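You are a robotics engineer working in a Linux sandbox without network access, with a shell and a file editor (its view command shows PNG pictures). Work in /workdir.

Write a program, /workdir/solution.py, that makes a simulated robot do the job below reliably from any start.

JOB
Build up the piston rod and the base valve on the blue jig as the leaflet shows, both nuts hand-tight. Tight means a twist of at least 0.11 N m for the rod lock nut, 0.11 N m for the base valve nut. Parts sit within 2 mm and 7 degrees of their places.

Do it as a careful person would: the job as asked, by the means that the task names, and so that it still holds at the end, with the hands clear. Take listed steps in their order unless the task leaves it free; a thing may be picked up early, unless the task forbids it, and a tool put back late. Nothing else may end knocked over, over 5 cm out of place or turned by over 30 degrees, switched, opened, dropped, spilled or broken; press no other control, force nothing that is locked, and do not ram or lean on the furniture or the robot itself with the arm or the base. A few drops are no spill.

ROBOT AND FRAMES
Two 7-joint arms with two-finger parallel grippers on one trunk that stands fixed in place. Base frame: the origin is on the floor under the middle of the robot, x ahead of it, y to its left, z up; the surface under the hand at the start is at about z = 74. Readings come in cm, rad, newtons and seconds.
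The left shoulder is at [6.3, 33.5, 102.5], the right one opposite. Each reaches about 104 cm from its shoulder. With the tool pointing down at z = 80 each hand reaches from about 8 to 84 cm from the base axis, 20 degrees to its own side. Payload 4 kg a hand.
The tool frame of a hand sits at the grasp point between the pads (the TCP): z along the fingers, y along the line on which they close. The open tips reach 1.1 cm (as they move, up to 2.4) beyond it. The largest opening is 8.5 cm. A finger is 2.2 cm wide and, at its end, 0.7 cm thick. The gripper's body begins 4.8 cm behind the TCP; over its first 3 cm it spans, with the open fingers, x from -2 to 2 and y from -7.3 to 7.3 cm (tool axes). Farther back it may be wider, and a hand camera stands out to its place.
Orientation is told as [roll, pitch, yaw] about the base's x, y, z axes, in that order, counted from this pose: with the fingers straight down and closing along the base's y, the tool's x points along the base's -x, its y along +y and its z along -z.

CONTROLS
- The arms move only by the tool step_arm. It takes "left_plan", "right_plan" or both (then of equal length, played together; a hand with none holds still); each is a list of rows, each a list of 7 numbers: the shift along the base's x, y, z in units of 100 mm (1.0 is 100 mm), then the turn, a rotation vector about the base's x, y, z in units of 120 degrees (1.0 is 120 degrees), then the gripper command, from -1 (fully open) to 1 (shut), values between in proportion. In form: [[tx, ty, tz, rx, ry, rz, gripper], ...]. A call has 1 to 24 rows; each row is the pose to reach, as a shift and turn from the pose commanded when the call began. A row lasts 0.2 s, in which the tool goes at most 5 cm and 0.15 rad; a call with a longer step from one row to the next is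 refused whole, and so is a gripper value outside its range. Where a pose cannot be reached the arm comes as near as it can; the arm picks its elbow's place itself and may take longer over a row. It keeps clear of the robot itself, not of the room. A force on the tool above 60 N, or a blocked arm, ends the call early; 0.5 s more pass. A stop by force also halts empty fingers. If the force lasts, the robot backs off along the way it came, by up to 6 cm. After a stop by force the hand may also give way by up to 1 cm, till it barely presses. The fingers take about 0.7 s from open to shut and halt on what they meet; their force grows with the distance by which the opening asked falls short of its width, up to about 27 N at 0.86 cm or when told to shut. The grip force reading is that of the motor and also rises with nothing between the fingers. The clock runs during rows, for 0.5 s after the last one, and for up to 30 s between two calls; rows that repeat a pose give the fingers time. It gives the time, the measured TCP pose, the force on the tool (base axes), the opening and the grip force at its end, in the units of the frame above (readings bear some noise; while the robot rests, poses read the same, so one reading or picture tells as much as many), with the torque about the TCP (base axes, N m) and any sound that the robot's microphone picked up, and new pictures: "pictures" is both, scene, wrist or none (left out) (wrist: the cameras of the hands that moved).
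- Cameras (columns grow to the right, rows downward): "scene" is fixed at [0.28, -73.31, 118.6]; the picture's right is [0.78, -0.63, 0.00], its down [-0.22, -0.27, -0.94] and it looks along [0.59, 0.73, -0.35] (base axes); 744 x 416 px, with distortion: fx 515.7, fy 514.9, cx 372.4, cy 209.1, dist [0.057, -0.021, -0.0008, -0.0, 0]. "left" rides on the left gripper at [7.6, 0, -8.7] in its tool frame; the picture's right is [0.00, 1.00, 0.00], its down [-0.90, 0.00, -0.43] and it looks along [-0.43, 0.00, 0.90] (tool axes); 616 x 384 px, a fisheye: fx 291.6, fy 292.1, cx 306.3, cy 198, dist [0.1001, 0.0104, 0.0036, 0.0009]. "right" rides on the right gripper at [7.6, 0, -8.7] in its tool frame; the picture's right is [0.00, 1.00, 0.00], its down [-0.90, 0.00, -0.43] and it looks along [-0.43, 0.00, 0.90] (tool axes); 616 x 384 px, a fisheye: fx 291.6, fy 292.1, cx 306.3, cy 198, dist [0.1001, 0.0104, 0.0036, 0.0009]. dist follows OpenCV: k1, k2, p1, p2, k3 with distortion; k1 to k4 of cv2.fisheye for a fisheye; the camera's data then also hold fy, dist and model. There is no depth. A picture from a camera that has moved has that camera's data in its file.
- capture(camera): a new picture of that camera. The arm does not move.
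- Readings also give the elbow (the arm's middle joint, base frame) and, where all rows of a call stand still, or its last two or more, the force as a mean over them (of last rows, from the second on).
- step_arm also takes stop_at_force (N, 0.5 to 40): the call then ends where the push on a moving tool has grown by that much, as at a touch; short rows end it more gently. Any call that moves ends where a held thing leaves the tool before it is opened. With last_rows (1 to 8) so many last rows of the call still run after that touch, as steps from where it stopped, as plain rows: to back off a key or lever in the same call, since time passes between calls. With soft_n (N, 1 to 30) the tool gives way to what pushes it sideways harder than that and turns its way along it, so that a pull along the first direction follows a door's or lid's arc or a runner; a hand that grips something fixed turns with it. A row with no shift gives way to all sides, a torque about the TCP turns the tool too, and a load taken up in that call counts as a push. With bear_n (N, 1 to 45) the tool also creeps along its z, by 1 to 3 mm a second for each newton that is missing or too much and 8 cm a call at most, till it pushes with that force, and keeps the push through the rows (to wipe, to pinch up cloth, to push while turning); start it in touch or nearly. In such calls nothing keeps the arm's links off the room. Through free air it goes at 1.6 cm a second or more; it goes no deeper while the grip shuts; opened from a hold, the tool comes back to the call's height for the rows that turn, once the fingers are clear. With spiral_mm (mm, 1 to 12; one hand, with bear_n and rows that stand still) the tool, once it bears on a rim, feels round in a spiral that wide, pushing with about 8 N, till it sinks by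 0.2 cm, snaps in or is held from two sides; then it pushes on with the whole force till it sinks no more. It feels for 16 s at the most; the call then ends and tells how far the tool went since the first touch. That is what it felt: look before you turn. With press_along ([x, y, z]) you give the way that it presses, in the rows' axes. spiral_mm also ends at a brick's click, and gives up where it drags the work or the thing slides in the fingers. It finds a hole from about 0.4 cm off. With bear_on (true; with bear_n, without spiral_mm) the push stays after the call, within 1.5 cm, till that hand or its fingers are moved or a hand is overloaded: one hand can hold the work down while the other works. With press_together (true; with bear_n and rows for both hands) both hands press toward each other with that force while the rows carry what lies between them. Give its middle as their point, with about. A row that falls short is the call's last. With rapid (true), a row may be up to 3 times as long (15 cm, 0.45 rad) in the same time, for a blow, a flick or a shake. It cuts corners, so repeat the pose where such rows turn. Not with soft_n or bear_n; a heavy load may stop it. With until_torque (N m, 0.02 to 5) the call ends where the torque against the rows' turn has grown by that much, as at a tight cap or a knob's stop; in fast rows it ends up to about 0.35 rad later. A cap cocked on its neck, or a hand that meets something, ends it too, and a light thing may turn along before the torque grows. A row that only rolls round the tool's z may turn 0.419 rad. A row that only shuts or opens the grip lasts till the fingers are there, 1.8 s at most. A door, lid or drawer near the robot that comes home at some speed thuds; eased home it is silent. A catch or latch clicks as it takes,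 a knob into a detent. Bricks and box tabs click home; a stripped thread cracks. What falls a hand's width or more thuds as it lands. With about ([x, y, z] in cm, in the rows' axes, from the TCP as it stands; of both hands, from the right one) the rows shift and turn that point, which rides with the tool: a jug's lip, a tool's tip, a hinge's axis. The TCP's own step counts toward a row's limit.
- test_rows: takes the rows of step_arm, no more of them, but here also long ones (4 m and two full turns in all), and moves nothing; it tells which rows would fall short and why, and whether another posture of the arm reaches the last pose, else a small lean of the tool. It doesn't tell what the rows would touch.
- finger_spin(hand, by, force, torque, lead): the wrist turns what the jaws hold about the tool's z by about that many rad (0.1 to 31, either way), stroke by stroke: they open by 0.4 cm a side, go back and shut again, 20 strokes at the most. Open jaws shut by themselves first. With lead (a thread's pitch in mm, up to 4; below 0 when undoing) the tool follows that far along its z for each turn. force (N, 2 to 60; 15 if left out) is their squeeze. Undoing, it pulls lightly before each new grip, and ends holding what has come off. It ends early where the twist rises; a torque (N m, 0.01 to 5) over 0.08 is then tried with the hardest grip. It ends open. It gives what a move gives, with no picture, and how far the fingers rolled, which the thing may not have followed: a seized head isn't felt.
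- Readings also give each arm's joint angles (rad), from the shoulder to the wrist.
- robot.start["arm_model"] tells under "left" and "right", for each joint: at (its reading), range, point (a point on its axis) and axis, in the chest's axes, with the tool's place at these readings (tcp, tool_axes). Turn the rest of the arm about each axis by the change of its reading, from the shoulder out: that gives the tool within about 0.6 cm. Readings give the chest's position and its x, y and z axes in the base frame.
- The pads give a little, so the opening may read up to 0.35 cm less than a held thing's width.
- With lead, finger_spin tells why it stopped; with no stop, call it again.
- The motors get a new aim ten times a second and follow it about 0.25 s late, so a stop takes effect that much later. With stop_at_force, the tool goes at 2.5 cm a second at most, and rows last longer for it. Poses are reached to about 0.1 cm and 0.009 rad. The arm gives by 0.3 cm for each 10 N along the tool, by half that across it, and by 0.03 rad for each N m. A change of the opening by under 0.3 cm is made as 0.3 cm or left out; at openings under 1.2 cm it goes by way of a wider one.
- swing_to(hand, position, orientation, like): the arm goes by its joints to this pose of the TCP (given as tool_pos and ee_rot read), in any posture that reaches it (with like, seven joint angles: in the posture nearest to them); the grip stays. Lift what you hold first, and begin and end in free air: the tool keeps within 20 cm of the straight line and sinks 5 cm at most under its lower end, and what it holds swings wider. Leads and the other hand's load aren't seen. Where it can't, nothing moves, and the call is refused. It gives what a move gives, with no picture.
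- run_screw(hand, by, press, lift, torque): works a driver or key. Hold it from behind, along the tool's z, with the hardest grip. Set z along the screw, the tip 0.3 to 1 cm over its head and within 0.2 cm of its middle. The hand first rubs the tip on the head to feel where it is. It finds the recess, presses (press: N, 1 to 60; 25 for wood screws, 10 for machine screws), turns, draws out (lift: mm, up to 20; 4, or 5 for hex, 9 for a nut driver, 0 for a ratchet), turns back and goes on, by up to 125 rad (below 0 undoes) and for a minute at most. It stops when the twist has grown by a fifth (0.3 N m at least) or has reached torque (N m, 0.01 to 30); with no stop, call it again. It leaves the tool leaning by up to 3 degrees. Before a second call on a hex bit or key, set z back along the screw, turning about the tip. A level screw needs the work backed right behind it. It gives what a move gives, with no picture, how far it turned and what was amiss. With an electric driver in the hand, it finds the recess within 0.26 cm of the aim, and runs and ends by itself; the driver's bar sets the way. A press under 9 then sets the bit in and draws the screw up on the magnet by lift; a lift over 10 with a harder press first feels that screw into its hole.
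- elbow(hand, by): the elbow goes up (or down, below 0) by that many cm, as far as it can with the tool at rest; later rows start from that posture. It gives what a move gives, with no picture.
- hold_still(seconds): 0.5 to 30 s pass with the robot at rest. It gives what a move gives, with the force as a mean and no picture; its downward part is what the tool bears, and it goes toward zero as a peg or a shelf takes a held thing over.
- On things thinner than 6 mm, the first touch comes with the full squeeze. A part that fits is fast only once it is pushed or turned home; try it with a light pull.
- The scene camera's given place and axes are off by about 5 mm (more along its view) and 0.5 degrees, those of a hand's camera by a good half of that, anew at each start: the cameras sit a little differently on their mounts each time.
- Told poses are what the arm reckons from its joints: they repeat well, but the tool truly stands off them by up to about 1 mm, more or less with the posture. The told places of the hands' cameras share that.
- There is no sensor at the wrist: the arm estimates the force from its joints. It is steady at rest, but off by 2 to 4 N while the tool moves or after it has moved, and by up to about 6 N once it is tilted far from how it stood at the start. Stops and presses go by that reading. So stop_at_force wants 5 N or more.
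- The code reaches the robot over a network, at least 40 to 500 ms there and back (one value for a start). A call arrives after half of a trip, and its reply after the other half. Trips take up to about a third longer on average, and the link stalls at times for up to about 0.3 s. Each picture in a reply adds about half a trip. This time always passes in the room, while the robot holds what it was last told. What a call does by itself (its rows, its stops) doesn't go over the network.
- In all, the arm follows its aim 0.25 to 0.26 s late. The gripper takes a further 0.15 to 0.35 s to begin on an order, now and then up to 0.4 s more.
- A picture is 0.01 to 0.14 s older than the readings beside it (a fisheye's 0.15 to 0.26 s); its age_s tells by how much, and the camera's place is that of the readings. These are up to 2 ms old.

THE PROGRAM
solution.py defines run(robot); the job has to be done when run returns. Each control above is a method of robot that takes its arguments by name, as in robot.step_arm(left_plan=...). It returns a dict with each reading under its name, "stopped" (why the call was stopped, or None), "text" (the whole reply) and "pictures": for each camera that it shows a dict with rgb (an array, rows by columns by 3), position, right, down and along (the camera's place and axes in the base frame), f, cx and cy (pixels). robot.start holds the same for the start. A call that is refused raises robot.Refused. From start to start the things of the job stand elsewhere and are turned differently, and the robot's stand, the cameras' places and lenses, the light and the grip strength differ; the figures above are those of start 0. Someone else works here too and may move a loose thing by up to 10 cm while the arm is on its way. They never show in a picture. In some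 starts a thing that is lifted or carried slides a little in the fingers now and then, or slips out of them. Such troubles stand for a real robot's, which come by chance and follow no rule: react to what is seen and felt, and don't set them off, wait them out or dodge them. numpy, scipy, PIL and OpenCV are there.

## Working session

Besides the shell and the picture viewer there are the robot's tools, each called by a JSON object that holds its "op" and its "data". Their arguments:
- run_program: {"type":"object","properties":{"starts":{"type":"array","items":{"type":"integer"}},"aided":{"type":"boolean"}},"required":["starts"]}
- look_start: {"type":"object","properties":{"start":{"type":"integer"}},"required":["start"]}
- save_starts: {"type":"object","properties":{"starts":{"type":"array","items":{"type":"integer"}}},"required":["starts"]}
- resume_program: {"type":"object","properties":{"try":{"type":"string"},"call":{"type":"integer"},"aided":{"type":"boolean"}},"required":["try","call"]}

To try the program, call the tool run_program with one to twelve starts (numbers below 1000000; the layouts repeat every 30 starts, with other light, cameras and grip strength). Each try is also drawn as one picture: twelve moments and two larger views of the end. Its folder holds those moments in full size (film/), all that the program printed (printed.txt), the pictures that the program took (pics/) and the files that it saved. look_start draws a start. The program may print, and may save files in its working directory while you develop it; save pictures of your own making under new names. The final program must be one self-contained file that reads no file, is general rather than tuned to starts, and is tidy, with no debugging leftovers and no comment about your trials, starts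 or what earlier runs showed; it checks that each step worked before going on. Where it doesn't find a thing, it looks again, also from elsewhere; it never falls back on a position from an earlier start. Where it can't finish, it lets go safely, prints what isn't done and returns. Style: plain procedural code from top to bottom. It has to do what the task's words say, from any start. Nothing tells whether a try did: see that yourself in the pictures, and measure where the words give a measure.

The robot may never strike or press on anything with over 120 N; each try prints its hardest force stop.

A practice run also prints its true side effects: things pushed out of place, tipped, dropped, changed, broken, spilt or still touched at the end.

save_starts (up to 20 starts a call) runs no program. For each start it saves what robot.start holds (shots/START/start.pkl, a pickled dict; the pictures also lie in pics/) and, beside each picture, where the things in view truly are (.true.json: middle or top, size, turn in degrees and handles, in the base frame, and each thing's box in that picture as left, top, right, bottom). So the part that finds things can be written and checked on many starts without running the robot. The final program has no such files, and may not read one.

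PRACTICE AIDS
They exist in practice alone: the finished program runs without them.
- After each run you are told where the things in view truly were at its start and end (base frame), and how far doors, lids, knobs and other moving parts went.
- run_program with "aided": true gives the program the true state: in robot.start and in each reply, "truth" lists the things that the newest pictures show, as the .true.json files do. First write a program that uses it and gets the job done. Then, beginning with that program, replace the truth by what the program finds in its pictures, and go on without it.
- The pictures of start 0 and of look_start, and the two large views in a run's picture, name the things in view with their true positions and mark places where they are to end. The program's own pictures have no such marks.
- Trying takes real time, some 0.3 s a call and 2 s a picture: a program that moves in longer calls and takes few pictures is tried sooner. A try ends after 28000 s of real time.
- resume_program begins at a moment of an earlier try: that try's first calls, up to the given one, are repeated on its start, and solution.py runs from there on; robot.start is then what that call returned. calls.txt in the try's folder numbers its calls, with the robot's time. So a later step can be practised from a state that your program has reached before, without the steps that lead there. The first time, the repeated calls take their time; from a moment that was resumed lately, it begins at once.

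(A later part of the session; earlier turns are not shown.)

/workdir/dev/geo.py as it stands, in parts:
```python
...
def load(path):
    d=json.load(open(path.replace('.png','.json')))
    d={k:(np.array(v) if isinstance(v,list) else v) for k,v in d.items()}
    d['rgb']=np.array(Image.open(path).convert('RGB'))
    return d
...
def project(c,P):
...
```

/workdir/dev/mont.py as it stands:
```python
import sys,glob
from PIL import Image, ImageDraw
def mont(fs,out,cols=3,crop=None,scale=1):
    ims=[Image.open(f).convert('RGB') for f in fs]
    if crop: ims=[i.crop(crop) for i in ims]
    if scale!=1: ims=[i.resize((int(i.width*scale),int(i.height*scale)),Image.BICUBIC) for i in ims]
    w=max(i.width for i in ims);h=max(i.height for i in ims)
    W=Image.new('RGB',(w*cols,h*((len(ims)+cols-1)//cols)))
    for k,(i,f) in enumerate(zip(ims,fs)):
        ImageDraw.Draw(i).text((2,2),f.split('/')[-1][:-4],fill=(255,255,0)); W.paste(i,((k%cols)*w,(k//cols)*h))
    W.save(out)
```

View /tmp/m0.png

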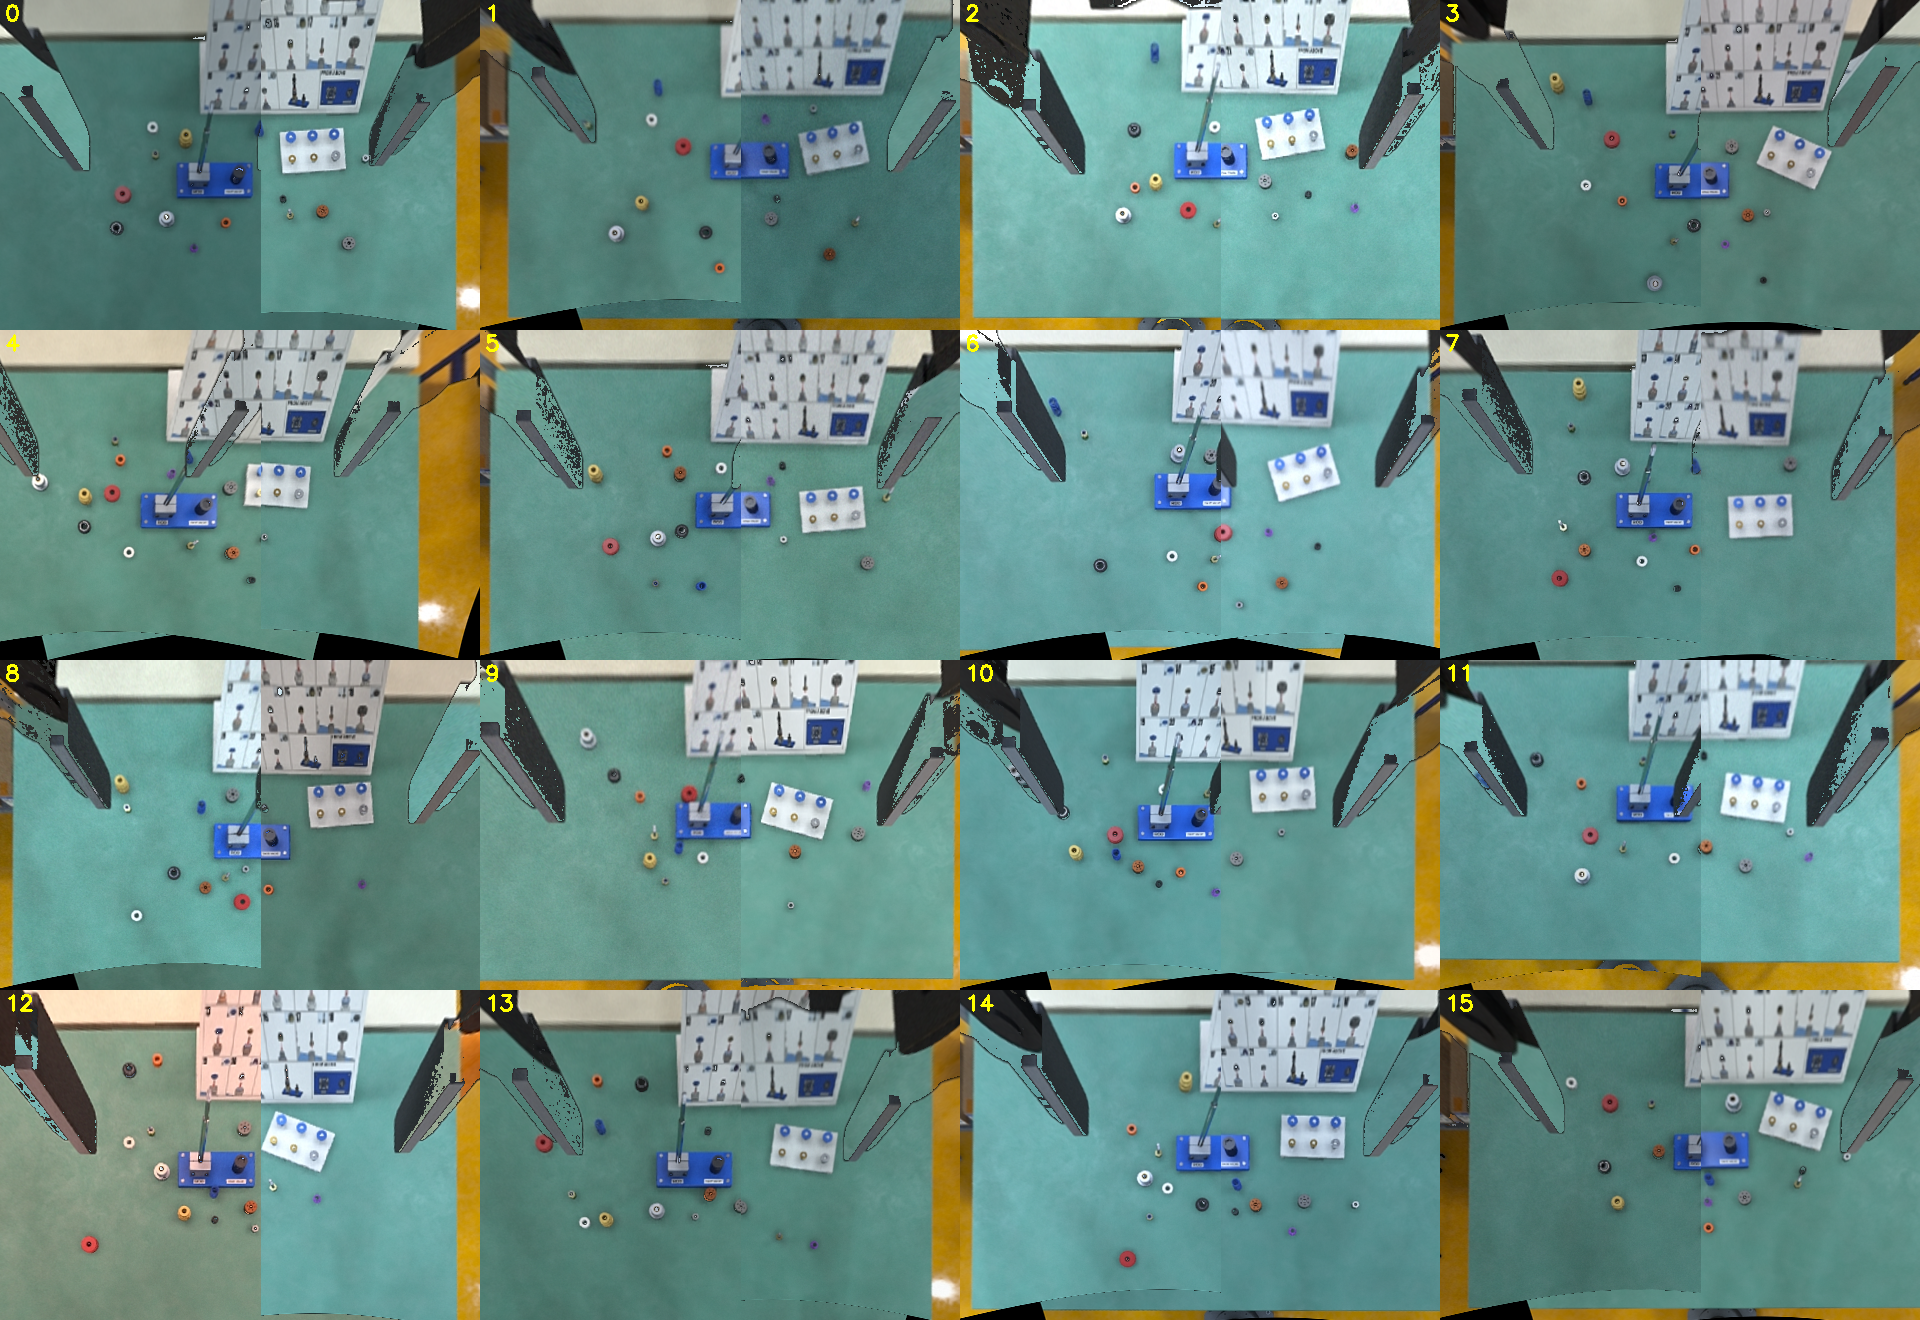

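```bash
cd /workdir/dev
python3 -c "
from mont import *
fs=[f'../shots/{s}/pics/000_{h}.png' for s in (0,1,2,3) for h in ('left','right')]
mont(fs,'/tmp/a.png',cols=4,crop=(130,220,240,340),scale=4)
fs=['../runs/005_start0/pics/%s_left.png'%k for k in ('025','027','028')]
mont(fs,'/tmp/b.png',cols=3,crop=(226,210,386,384),scale=4)
from geo import *
for s in range(8):
  st=pickle.load(open(f'../shots/{s}/start.pkl','rb'))
  for h in ('left','right'):
    from scipy.spatial.transform import Rotation as Rot
    c=st['pictures'][h]; R=Rot.from_euler('xyz',st[h+'_ee_rot']).as_matrix()@np.diag([-1,1,-1.])
    print(s,h,((c['position']-st[h+'_tool_pos'])@R).round(2),(c['along']@R).round(4),(c['right']@R).round(4),c['f'],c['cx'],c['cy'],c['rgb'].shape,st[h+'_gripper_width'])
"
```

```text
0 left [ 7.66  0.09 -8.64] [-4.317e-01 -3.000e-04  9.021e-01] [-1.e-04  1.e+00  3.e-04] 291.6 306.3 198.0 (384, 616, 3) 8.52
0 right [ 7.62 -0.03 -8.72] [-4.317e-01  7.000e-04  9.020e-01] [ 4.e-04  1.e+00 -5.e-04] 291.6 306.3 198.0 (384, 616, 3) 8.52
1 left [ 7.62  0.09 -8.65] [-4.307e-01 -4.000e-04  9.024e-01] [2.e-04 1.e+00 5.e-04] 291.6 306.3 198.0 (384, 616, 3) 8.53
1 right [ 7.65 -0.02 -8.71] [-0.4299  0.0013  0.9029] [ 4.0e-04  1.0e+00 -1.1e-03] 291.6 306.3 198.0 (384, 616, 3) 8.53
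2 left [ 7.61 -0.08 -8.65] [-0.4309 -0.0018  0.9024] [-8.0e-04  1.0e+00  1.6e-03] 291.6 306.3 198.0 (384, 616, 3) 8.51
2 right [ 7.65  0.01 -8.7 ] [-4.306e-01 -8.000e-04  9.026e-01] [3.e-04 1.e+00 1.e-03] 291.6 306.3 198.0 (384, 616, 3) 8.51
3 left [ 7.53 -0.02 -8.67] [-4.300e-01 -1.000e-04  9.028e-01] [-1.e-04  1.e+00  0.e+00] 291.6 306.3 198.0 (384, 616, 3) 8.51
3 right [ 7.65  0.02 -8.7 ] [-4.304e-01 -3.000e-04  9.027e-01] [8.e-04 1.e+00 7.e-04] 291.6 306.3 198.0 (384, 616, 3) 8.51
4 left [ 7.63 -0.06 -8.66] [-0.4298  0.001   0.9029] [3.1e-03 1.0e+00 3.0e-04] 291.6 306.3 198.0 (384, 616, 3) 8.53
4 right [ 7.63  0.03 -8.72] [-4.308e-01 -3.000e-04  9.024e-01] [1.e-03 1.e+00 8.e-04] 291.6 306.3 198.0 (384, 616, 3) 8.53
5 left [ 7.58  0.08 -8.65] [-4.300e-01 -9.000e-04  9.029e-01] [-3.1e-03  1.0e+00 -5.0e-04] 291.6 306.3 198.0 (384, 616, 3) 8.51
5 right [ 7.65 -0.02 -8.75] [-0.4292 -0.0025  0.9033] [-0.0028  1.      0.0015] 291.6 306.3 198.0 (384, 616, 3) 8.51
6 left [ 7.56  0.02 -8.66] [-0.4305  0.001   0.9026] [ 3.e-04  1.e+00 -1.e-03] 291.6 306.3 198.0 (384, 616, 3) 8.53
6 right [ 7.67 -0.02 -8.69] [-4.306e-01  8.000e-04  9.025e-01] [-1.e-04  1.e+00 -1.e-03] 291.6 306.3 198.0 (384, 616, 3) 8.53
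7 left [ 7.6   0.04 -8.66] [-0.4305 -0.001   0.9026] [-7.e-04  1.e+00  7.e-04] 291.6 306.3 198.0 (384, 616, 3) 8.5
7 right [ 7.65 -0.03 -8.69] [-4.305e-01  5.000e-04  9.026e-01] [-5.e-04  1.e+00 -7.e-04] 291.6 306.3 198.0 (384, 616, 3) 8.5
```

View /tmp/a.png

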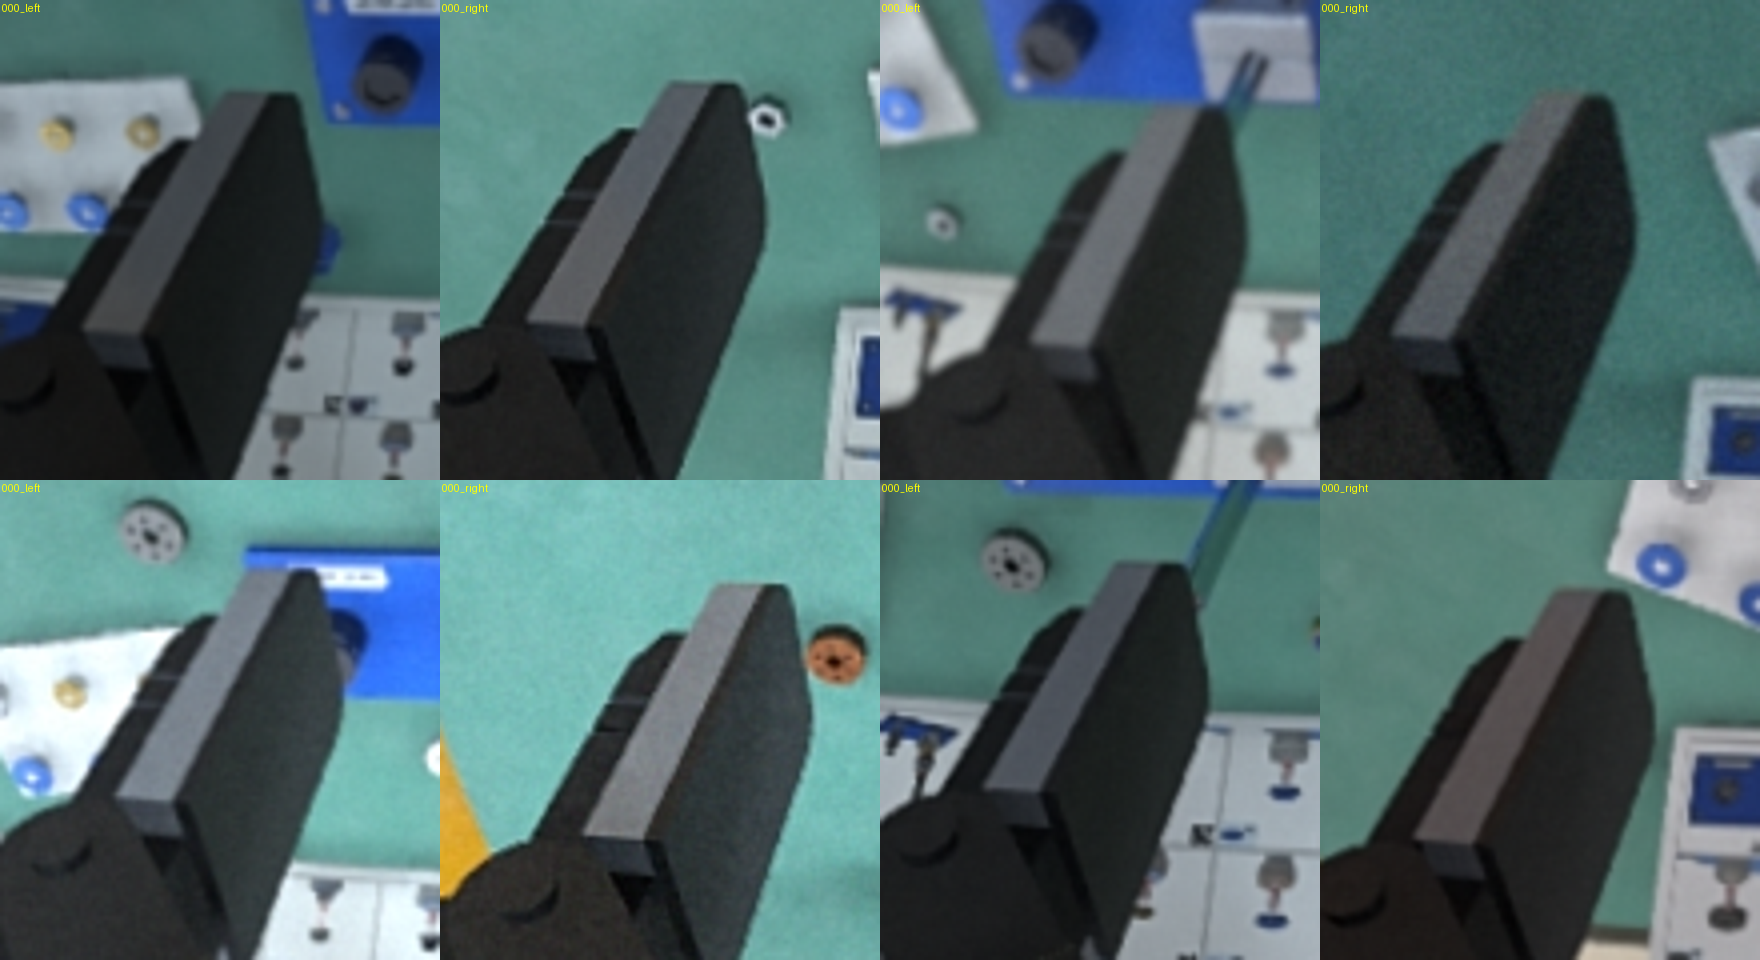

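View /tmp/b.png

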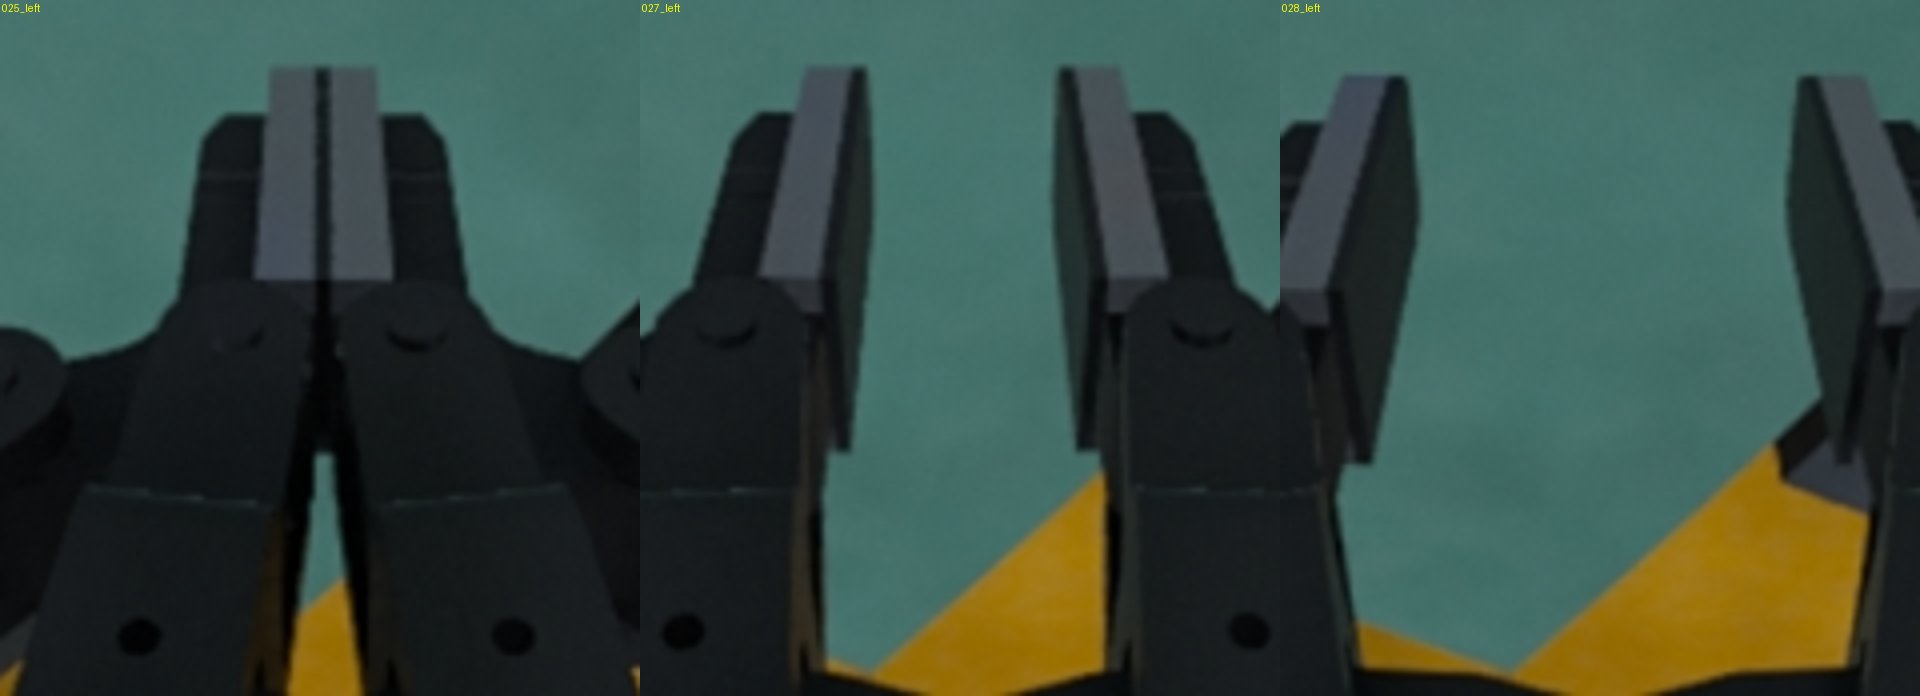

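```bash
cd /workdir/dev; cat > fing.py <<'EOF'
from geo import *
from scipy.spatial.transform import Rotation as Rot
from scipy.optimize import least_squares
import glob
A0=np.array([[0,1,0],[-.9026,0,-.4305],[-.4305,0,.9026]]); C0=np.array([7.6,0,-8.7])
def tipz(w,t0=1.1): return t0-4.4+np.sqrt(5.749**2-(w/2-0.57)**2)
def cam(c,p):
    A=A0@Rot.from_rotvec(p[3:6]).as_matrix().T
    return dict(c,position=C0+p[:3],right=A[0],down=A[1],along=A[2])
M0=dict(t0=1.1,L=3.75,yi=0.0,ys=0.13,yo=0.76,xn=1.1,xf=-1.1)
def segs(w,M):
    t=tipz(w,M['t0']); b=t-M['L']; out=[]
    for s in (-1,1):
        y=lambda d:s*(w/2+d)
        out+=[((M['xn'],y(.15),t),(M['xn'],y(.65),t)),
              ((M['xn'],y(.2),b),(M['xn'],y(.65),b)),
              ((M['xn'],y(M['ys']),t-.3),(M['xn'],y(M['ys']),b+.3)),
              ((M['xn'],y(M['yo']),t-1.5),(M['xn'],y(M['yo']),b+.3)),
              ((M['xf'],y(M['yi']),t-.4),(M['xf'],y(M['yi']),b+1.2)),
              ((M['xn']-.6,y(M['yi']),t),(M['xf']+.4,y(M['yi']),t))]
    return np.array(out)
def pts(w,M,n=10):
    S=segs(w,M); f=np.linspace(0,1,n)[None,:,None]
    P=S[:,:1]*(1-f)+S[:,1:]*f; T=np.broadcast_to(S[:,1:]-S[:,:1],P.shape)
    return P.reshape(-1,3),T.reshape(-1,3)
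def normals(c,P,T):
    uv=project(c,P); t=project(c,P+1e-3*T)-uv; t/=np.linalg.norm(t,axis=-1,keepdims=True)
    return uv,np.stack([-t[...,1],t[...,0]],-1)
def samp(img,uv): 
    uv=uv.astype(np.float32); sh=uv.shape[:-1]; uv=uv.reshape(-1,sh[-1],2)
    return cv2.remap(img,uv[...,0],uv[...,1],cv2.INTER_CUBIC).reshape(*sh,-1)
def find(img,uv,n,reach):
    s=np.arange(-reach,reach+.01,.125); q=uv[:,None]+s[None,:,None]*n[:,None]
    g=np.linalg.norm(samp(img,q+.7*n[:,None])-samp(img,q-.7*n[:,None]),axis=-1)
    return s,g
def calib(c,w,M,prior=(.25,.005),verbose=False):
    img=cv2.GaussianBlur(c['rgb'].astype(np.float32),(0,0),.6)
    P,T=pts(w,M); p=np.zeros(6)
    uv,n=normals(cam(c,p),P,T)
    best=(-1,None)
    d=np.arange(-12,12.1,1.); D=np.stack(np.meshgrid(d,d),-1).reshape(-1,1,2); sh=[]
    for k in (slice(0,len(P)//2),slice(len(P)//2,None)):
        g=np.sqrt(np.linalg.norm(samp(img,uv[k]+D+n[k])-samp(img,uv[k]+D-n[k]),axis=-1)).mean(1)
        sh.append(np.repeat(D[g.argmax()],len(P)//2,0))
    tgt=uv+np.vstack(sh)
    for reach in (0,1.5,1.25,1.25):
        if reach:
            uv,n=normals(cam(c,p),P,T); s,g=find(img,uv,n,reach)
            g=g.reshape(-1,10,len(s)); g=np.repeat(np.sqrt(g).mean(1,keepdims=True),10,1).reshape(-1,len(s))*0+g.reshape(-1,len(s))
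            tgt=uv+n*s[g.argmax(1)][:,None]
        def res(p): return np.r_[((project(cam(c,p),P)-tgt)*n).sum(1)/.4,p[:3]/prior[0],p[3:]/prior[1]]
        p=least_squares(res,p,loss='soft_l1',x_scale=[.1]*3+[.01]*3).x
    return p,tgt,n,res(p)[:-6]*.4
if __name__=='__main__':
    np.set_printoptions(precision=3,suppress=True,linewidth=200)
    R=[];PP=[]
    for s in range(30):
        for h in ('left','right'):
            c=load(f'../shots/{s}/pics/000_{h}.png'); p,t,n,r=calib(c,8.52,M0); R.append(np.median(r.reshape(-1,10),1)); PP.append(p)
    R=np.array(R);PP=np.array(PP); print(R.mean(0),R.std(0),PP.mean(0),PP.std(0),sep='\n')
    for f,w in [(k,8.52) for k in ('000','005','010','018','021')]+[('027',2.08),('028',4.28)]:
        c=load(f'../runs/005_start0/pics/{f}_left.png'); p,t,n,r=calib(c,w,M0); print(f,p*[1,1,1,57.3,57.3,57.3],np.median(r.reshape(-1,10),1))
EOF
python3 fing.py; cat ../runs/005_start0/pics/0{05,18,25,27}_left.json
```

```text
[ 0.267 -0.078 -0.956  1.068 -0.737  0.075 -0.085 -0.063  1.029 -1.019  0.727 -0.226]
[0.496 0.245 0.478 0.212 0.624 0.492 0.492 0.274 0.413 0.274 0.568 0.512]
[-0.103  0.017 -0.063 -0.     0.018 -0.002]
[0.355 0.148 0.168 0.006 0.035 0.016]
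000 [-0.305 -0.013 -0.309 -0.093  2.72   0.054] [ 0.222 -0.029 -1.727  0.807 -1.578  0.325 -0.314  0.027  1.633 -0.954  1.181 -0.454]
005 [ 0.019 -0.228  0.007 -0.619 -0.23  -0.773] [-1.088  0.204 -0.504  1.431 -0.143 -0.265 -1.315  0.302  0.097 -1.257  0.417  0.282]
010 [-0.156 -0.089 -0.145 -0.267  1.275 -0.261] [ 0.21   0.042 -0.987  1.056 -0.542  0.22  -0.429  0.137  0.731 -1.14   0.711 -0.136]
018 [-0.296 -0.046 -0.287 -0.164  2.551 -0.132] [ 0.214 -0.064 -1.441  1.007 -1.104  0.359 -0.317  0.002  1.696 -0.878  1.151 -0.356]
021 [ 0.035 -0.037  0.021 -0.12  -0.335 -0.091] [-0.245 -0.02  -0.233  1.267 -0.183 -0.417  0.767  0.039  0.403 -1.374  0.301  0.285]
027 [-0.148 -0.025 -0.178 -0.107  1.748 -0.062] [ 0.028 -0.325 -1.206  1.335 -0.681 -0.179 -0.064  0.587  1.212 -1.304  0.896  0.25 ]
028 [ 0.043 -0.024  0.037 -0.092  0.504 -0.069] [ 0.085 -0.17  -1.213  0.924 -1.022  0.095 -0.082 -0.012  1.298 -0.666  1.147 -0.334]
{"position": [53.29, 6.56, 108.64], "right": [-0.0008, 1.0, -0.0001], "down": [0.9023, 0.0008, 0.4312], "along": [0.4312, 0.0002, -0.9023], "f": 291.6, "cx": 306.3, "cy": 198.0, "fy": 292.1, "dist": [0.1001, 0.0104, 0.0036, 0.0009], "model": "fisheye", "age_s": 0.209}{"position": [59.2, 0.11, 105.8], "right": [-0.8416, -0.5401, 0.0054], "down": [-0.4828, 0.7566, 0.4409], "along": [-0.2422, 0.3684, -0.8976], "f": 291.6, "cx": 306.3, "cy": 198.0, "fy": 292.1, "dist": [0.1001, 0.0104, 0.0036, 0.0009], "model": "fisheye", "age_s": 0.203}{"position": [47.2, 13.57, 108.85], "right": [-0.8431, -0.5377, 0.0047], "down": [-0.4808, 0.7576, 0.4415], "along": [-0.241, 0.37, -0.8973], "f": 291.6, "cx": 306.3, "cy": 198.0, "fy": 292.1, "dist": [0.1001, 0.0104, 0.0036, 0.0009], "model": "fisheye", "age_s": 0.187}{"position": [47.2, 13.57, 108.85], "right": [-0.8431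, -0.5377, 0.0047], "down": [-0.4807, 0.7577, 0.4415], "along": [-0.241, 0.37, -0.8973], "f": 291.6, "cx": 306.3, "cy": 198.0, "fy": 292.1, "dist": [0.1001, 0.0104, 0.0036, 0.0009], "model": "fisheye", "age_s": 0.195}
```

```bash
cd /workdir/dev; cat > t1.py <<'EOF'
from fing import *
np.set_printoptions(precision=3,suppress=True,linewidth=200)
cs=[load(f'../shots/{s}/pics/000_{h}.png') for s in range(30) for h in ('left','right')]
M=dict(M0); M['yo']=.7; M['ys']=.12
keys=['t0','L','yi','ys','yo','xn','xf']
for it in range(3):
    D=[calib(c,8.52,M,prior=(.2,.004)) for c in cs]
    def res(v):
        m=dict(zip(keys,v[:7])); P,T=pts(8.52,m); out=[]
        for i,(c,d) in enumerate(zip(cs,D)):
            p=v[7+6*i:13+6*i]
            out.append(np.r_[((project(cam(c,p),P)-d[1])*d[2]).sum(1)/.4,p[:3]/.1,p[3:]/.003])
        return np.concatenate(out)
    from scipy.sparse import lil_matrix
    S=lil_matrix((126*60,7+360)); S[:,:7]=1
    for i in range(60): S[126*i:126*i+126,7+6*i:13+6*i]=1
    r=least_squares(res,np.r_[[M[k] for k in keys],np.concatenate([d[0] for d in D])],jac_sparsity=S,loss='soft_l1',x_scale='jac',max_nfev=30)
    M=dict(zip(keys,r.x[:7])); print({k:round(float(v),3) for k,v in M.items()})
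    PP=r.x[7:].reshape(-1,6); print(PP.mean(0),PP.std(0))
    R=np.median(r.fun.reshape(60,126)[:,:120].reshape(60,12,10),2)*.4; print(R.mean(0),R.std(0))
for f,w in [(k,8.52) for k in ('000','005','010','018','021')]+[('027',2.08),('028',4.28)]:
    c=load(f'../runs/005_start0/pics/{f}_left.png'); p,t,n,r=calib(c,w,M); print(f,p*[1,1,1,57.3,57.3,57.3],np.median(r.reshape(-1,10),1))
ims=[]
for f,w in [('018',8.52),('028',4.28)]:
    c=load(f'../runs/005_start0/pics/{f}_left.png'); p,t,n,r=calib(c,w,M)
    x0=140 if w>8 else 200
    im=cv2.resize(c['rgb'][220:350,x0:x0+90],None,fx=8,fy=8,interpolation=cv2.INTER_CUBIC); im=np.clip(im*1.8,0,255).astype(np.uint8)
    for q in project(cam(c,p),pts(w,M)[0]): cv2.circle(im,(int((q[0]-x0+.5)*8),int((q[1]-220+.5)*8)),2,(255,0,0),-1)
    ims.append(im)
Image.fromarray(np.hstack(ims)).save('/tmp/a.png')
EOF
time python3 t1.py
```

```text
{'t0': 1.041, 'L': 3.676, 'yi': -0.017, 'ys': 0.18, 'yo': 0.704, 'xn': 1.083, 'xf': -1.013}
[-0.006  0.011  0.014 -0.001  0.004 -0.001] [0.291 0.144 0.161 0.004 0.023 0.014]
[-0.225 -0.009 -0.007  0.037 -0.027 -0.041  0.35  -0.155  0.023  0.044 -0.021 -0.037] [0.837 0.468 0.24  0.147 0.322 0.562 0.9   0.456 0.2   0.15  0.314 0.572]
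{'t0': -0.125, 'L': 3.151, 'yi': -0.502, 'ys': -0.252, 'yo': 0.219, 'xn': 1.691, 'xf': -0.065}
[ 0.029  0.008  0.029 -0.001 -0.006 -0.001] [0.282 0.128 0.156 0.003 0.024 0.01 ]
[-0.11   0.042  0.041  0.02  -0.028 -0.079  0.229 -0.182 -0.002  0.068 -0.045  0.008] [0.538 0.49  0.247 0.196 0.239 0.41  0.801 0.495 0.193 0.202 0.241 0.367]
{'t0': -2.535, 'L': 2.273, 'yi': -1.564, 'ys': -1.366, 'yo': -1.027, 'xn': 3.334, 'xf': 2.107}
[-0.009  0.011 -0.007 -0.001 -0.    -0.001] [0.16  0.103 0.137 0.004 0.011 0.009]
[ 0.052 -0.099  0.008  0.032 -0.046 -0.098  0.023 -0.085  0.012  0.021 -0.031  0.017] [0.384 0.334 0.172 0.125 0.189 0.398 0.474 0.395 0.147 0.147 0.242 0.389]
000 [ 0.01  -0.05   0.009 -0.107 -0.154 -0.324] [ 0.205 -0.159 -0.129  0.062 -0.042  0.057 -0.222 -0.549  0.03   0.206  0.032 -0.607]
005 [-0.124  0.084 -0.12   0.022  1.528  0.788] [ 0.7   -0.004 -0.366  0.056 -0.79   0.942 -0.544  0.131  0.367 -0.064  0.081 -0.184]
010 [-0.034 -0.024 -0.066 -0.143  0.354 -0.058] [ 0.138 -0.085 -0.136  0.175 -0.28   0.008 -0.344  0.153  0.005 -0.026  0.093  0.047]
018 [-0.002  0.012 -0.018 -0.05   0.006  0.174] [ 0.274 -0.293  0.12   0.012 -0.195  0.154  0.108 -0.289  0.214 -0.042 -0.098 -0.117]
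021 [-0.009 -0.049 -0.042 -0.255  0.044 -0.19 ] [-0.187 -0.299 -0.01   0.156 -0.168 -0.155 -0.069  0.155  0.019 -0.058  0.033  0.059]
027 [-2.242  0.039  1.464  0.299 13.331  0.244] [ 0.259  0.138  1.209 -0.267  0.437 -1.24  -0.062 -0.113 -1.122 -0.513 -0.394  0.376]
028 [0.157 0.027 0.215 0.207 0.516 0.02 ] [-0.13   0.114 -0.456  0.15   0.188  0.236 -0.385  0.22  -0.216  0.058 -0.409  0.801]
real	0m10.094s
user	0m10.035s
sys	0m0.204s
```

View /tmp/a.png

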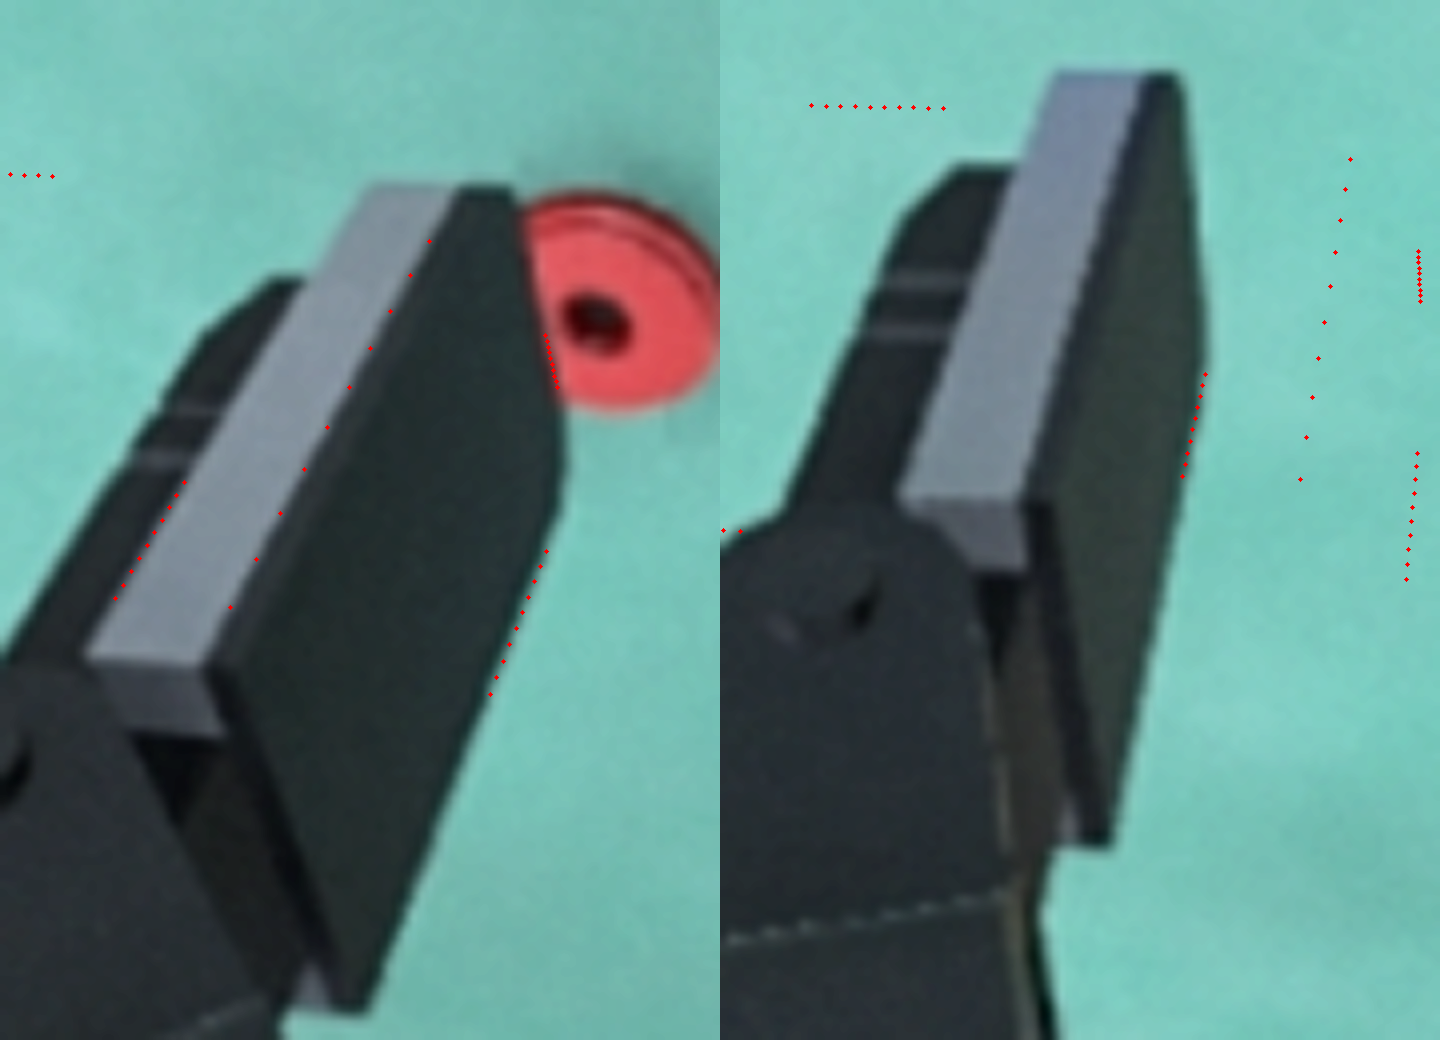

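```bash
cd /workdir
cat > dev/base.py <<'EOF'
import numpy as np, cv2, pickle, types
from scipy.spatial.transform import Rotation as Rot
S=types.SimpleNamespace()
def frame(a,t): return Rot.from_euler('ZY',[a,-t],degrees=True).as_matrix()@np.diag([1.,-1,-1])
def init(robot,az=None):
    S.r=robot; S.last=robot.start; S.az=az or {'left':-180.,'right':180.}
    S.g={h:float(np.clip(1-robot.start[h+'_gripper_width']/4.27,-1,1)) if robot.start[h+'_finger_force']<5 else 1. for h in S.az}; S.log=[]
def tool(h): return Rot.from_euler('xyz',S.last[h+'_ee_rot']).as_matrix()@np.diag([-1.,1,-1])
def pose(h):
    R=tool(h); a=np.degrees(np.arctan2(R[0,1],-R[1,1])); a=S.az[h]+(a-S.az[h]+180)%360-180
    return np.array([*S.last[h+'_tool_pos'],a,np.degrees(np.arctan2(R[2,0],-R[2,2]))])
def rows_to(h,poses):
    p=np.array(S.last[h+'_tool_pos']); R=tool(h)
    return [[*map(float,(q[:3]-p)/10),*map(float,Rot.from_matrix(frame(*q[3:])@R.T).as_rotvec()/np.radians(120)),S.g[h]] for q in poses]
def note(r,tag=''):
    S.last=r; S.log.append({k:(v if k!='pictures' else {c:{a:b for a,b in p.items() if a!='rgb'} for c,p in v.items()}) for k,v in r.items()})
    if r['stopped']: print('STOP',tag,r['stopped'])
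    return r
def go(h,*targets,step=4.5,w=None,hold=0,**kw):
    if w is not None: S.g[h]=float(np.clip(1-w/4.27,-1,1))
    path=[]; q=pose(h)
    for T in targets:
        T=np.array(T,float); d=T-q
        n=max(1,int(np.ceil(max(np.linalg.norm(d[:3])/step,np.hypot(*d[3:])/7.5))))
        path+=[q+d*k/n for k in range(1,n+1)]; q=T
    path+=[q]*hold
    while path:
        part,path=path[:22],path[22:]
        r=S.r.step_arm(**{h+'_plan':rows_to(h,part)},**(kw if not path else {k:v for k,v in kw.items() if k!='pictures'}))
        S.az[h]=part[-1][3]; note(r)
        e=pose(h)-part[-1]
        if r['stopped'] or np.abs(e[:3]).max()>.5 or np.abs(e[3:]).max()>2:
            print('short',h,part[-1].round(2),e.round(2)); break
    return r
def show(h,tag=''):
    r=S.last; print(tag,h,'t',r['clock'],pose(h).round(2),'F',r[h+'_ft_force'],'T',r[h+'_wrist_torque'],'w',r[h+'_gripper_width'],r[h+'_finger_force'],'q',r[h+'_joint angles'],[l for l in r['text'].split('\n') if not l.startswith(('left_','right_','chest','clock'))])
def save(): pickle.dump(S.log,open('log.pkl','wb'))
EOF
cat dev/base.py > solution.py; cat >> solution.py <<'EOF'
def run(robot):
    init(robot)
    for h,s in (('left',1),('right',-1)):
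        o='right' if s>0 else 'left'
        go(o,[32,-s*42,106,s*90,0])
        for a in (-180,-90,0,90):
            go(h,[60,5,101,s*a,0],hold=2,pictures='wrist'); show(h)
        for a in (0,-45,-90,-120):
            q=np.array([60.1,7.6,99,s*a,40]); q[:3]-=frame(*q[3:])@[-.7,0,1.7]
            go(h,q,hold=2,pictures='wrist'); show(h)
        q=np.array([60.1,7.6,96.5,s*-75,40]); q[:3]-=frame(*q[3:])@[-.7,0,1.7]
        go(h,q,hold=2,pictures='wrist'); show(h)
        go(h,q,hold=2,pictures='wrist'); show(h)
        go(h,q+[0,s*2,0,0,0],hold=2,pictures='wrist'); show(h)
        go(h,q+[0,s*5,0,0,0],hold=2,pictures='wrist'); show(h)
        go(h,q+[0,s*5,6,0,0],[45,s*20,104,s*-75,20])
        print(robot.test_rows(**{h+'_plan':rows_to(h,np.array([[70,s*20,90,s*-30,30],[90,s*15,77,s*-10,40],[100,s*15,77,s*-10,40]]))}))
    save()
EOF
```

```text
(no output)
```

{"op": "run_program", "data": {"starts": [0]}}

```text
start 0: the program ran to its end; ended at 83 s after 30 calls; force stops 0; side effects: none; picture: runs/006_start0/film.png
truly, at the start (base frame, cm): foam buffer middle [70.5, 10.7, 75.3], turned 53.0 degrees; striker cap middle [56.3, 27.4, 74.5], turned 1.0 degrees; rod seal middle [47.4, 29.1, 74.4], turned 149.0 degrees; guide bush middle [49.7, 15.7, 75.0], turned -166.0 degrees; rebound bumper middle [48.7, 0.0, 74.5], turned 120.0 degrees; top-out spring middle [73.3, -8.8, 75.3], turned -150.0 degrees; spring collar middle [74.1, 19.4, 74.4], turned 91.0 degrees; stop plate middle [65.6, -28.8, 76.1], turned -86.0 degrees; small valve disc middle [64.9, -17.6, 76.0], turned -86.0 degrees; large valve disc middle [70.5, -17.3, 76.0], turned -86.0 degrees; banded piston middle [51.7, -25.6, 74.7], turned -132.0 degrees; large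 valve disc middle [70.8, -22.9, 76.0], turned -86.0 degrees; small valve disc middle [65.3, -23.2, 76.0], turned -86.0 degrees; spacer sleeve middle [55.2, -15.2, 74.5], turned 101.0 degrees; valve body middle [43.4, -32.6, 74.5], turned -36.0 degrees; large valve disc middle [71.2, -28.4, 76.0], turned -86.0 degrees
truly, at the end (base frame, cm): foam buffer middle [70.5, 10.7, 75.3], turned 53.0 degrees; striker cap middle [56.3, 27.4, 74.5], turned 1.0 degrees; rod seal middle [47.4, 29.1, 74.4], turned 149.0 degrees; guide bush middle [49.7, 15.7, 75.0], turned -166.0 degrees; rebound bumper middle [48.7, 0.0, 74.5], turned 120.0 degrees; top-out spring middle [73.3, -8.8, 75.3], turned -150.0 degrees; spring collar middle [74.1, 19.4, 74.4], turned 91.0 degrees; stop plate middle [65.6, -28.8, 76.1], turned -86.0 degrees; small valve disc middle [64.9, -17.6, 76.0], turned -86.0 degrees; large valve disc middle [70.5, -17.3, 76.0], turned -86.0 degrees; banded piston middle [51.7, -25.6, 74.7], turned -132.0 degrees; large valve disc middle [70.8, -22.9, 76.0], turned -86.0 degrees; small valve disc middle [65.3, -23.2, 76.0], turned -86.0 degrees; spacer sleeve middle [55.2, -15.2, 74.5], turned 101.0 degrees; valve body middle [43.4, -32.6, 74.5], turned -36.0 degrees; large valve disc middle [71.2, -28.4, 76.0], turned -86.0 degrees
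 -0.07] w 8.52 0.0 q [0.548, 1.019, -0.407, 0.353, 0.354, 1.796, -2.26] ["right joints allow a turn about the tool's z of: [0.873, -5.411]"]
 right t 64.0 [ 5.9530e+01  7.6200e+00  1.0076e+02 -2.0000e-02  4.0110e+01] F [-0.7, 0.6, -0.3] T [0.05, -0.22, -0.12] w 8.52 0.0 q [0.298, 0.984, -1.328, 1.351, 1.646, 1.503, -1.606] ["right joints allow a turn about the tool's z of: [1.396, -4.538]"]
 right t 66.8 [ 59.68   7.16 100.74  44.75  39.82] F [-1.1, 0.9, -0.4] T [0.06, -0.36, -0.28] w 8.52 0.1 q [-0.101, 1.091, -1.613, 1.548, 1.567, 1.096, -0.792] ["right joints allow a turn about the tool's z of: [2.269, -3.84]"]
 right t 69.7 [ 60.08   7.07 100.76  89.89  40.39] F [-0.9, 1.7, -0.9] T [-0.05, -0.24, -0.16] w 8.52 0.1 q [-0.106, 1.351, -1.885, 1.14, 1.175, 1.312, 0.464] ["right joints allow a turn about the tool's z of: [4.538, -2.618]"]
 right t 72.1 [ 60.43   7.11 100.72 119.94  39.82] F [-0.4, 0.9, 0.2] T [-0.02, -0.25, -0.12] w 8.52 0.0 q [0.185, 1.33, -1.895, 0.424, 1.058, 1.78, 1.274] ["right joints allow a turn about the tool's z of: [4.363, -1.745]"]
 right t 74.8 [59.96  7.11 98.24 75.39 39.88] F [-0.8, 1.9, -0.1] T [-0.12, -0.25, -0.2] w 8.52 0.0 q [-0.185, 1.211, -1.614, 1.37, 1.145, 0.99, 0.124] ["right joints allow a turn about the tool's z of: [4.538, -2.967]"]
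 right t 76.4 [59.97  7.09 98.32 74.88 39.88] F [-1.9, 1.2, -0.8] T [0.12, -0.42, -0.22] w 8.52 0.0 q [-0.187, 1.206, -1.611, 1.374, 1.147, 0.984, 0.11] ["right joints allow a turn about the tool's z of: [4.538, -2.967]"]
 right t 78.1 [59.95  5.02 98.23 74.9  40.28] F [-1.1, 1.7, 0.2] T [-0.24, -0.32, -0.18] w 8.52 0.0 q [-0.241, 1.208, -1.621, 1.415, 1.138, 0.972, 0.127] ["right joints allow a turn about the tool's z of: [4.538, -2.967]"]
 right t 79.7 [59.94  2.05 98.24 75.28 39.88] F [-1.1, 1.8, -1.1] T [-0.05, -0.36, -0.1] w 8.52 0.1 q [-0.305, 1.216, -1.649, 1.445, 1.121, 0.998, 0.164] ["right joints allow a turn about the tool's z of: [4.538, -2.967]"]
{'stopped': None, 'text': 'right hand would fall short: row 3 (row 3: joint 4 at its end (1 is at the shoulder); short by 2.5 cm and 0.0 rad; no clear posture reaches the last pose from here; it does with the tool turned by [0.087, -0.524, 0.0] rad about the base axes)', 'right hand would fall short': 'row 3 (row 3: joint 4 at its end (1 is at the shoulder); short by 2.5 cm and 0.0 rad; no clear posture reaches the last pose from here; it does with the tool turned by [0.087, -0.524, 0.0] rad about the base axes)', 'pictures': {}}
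```

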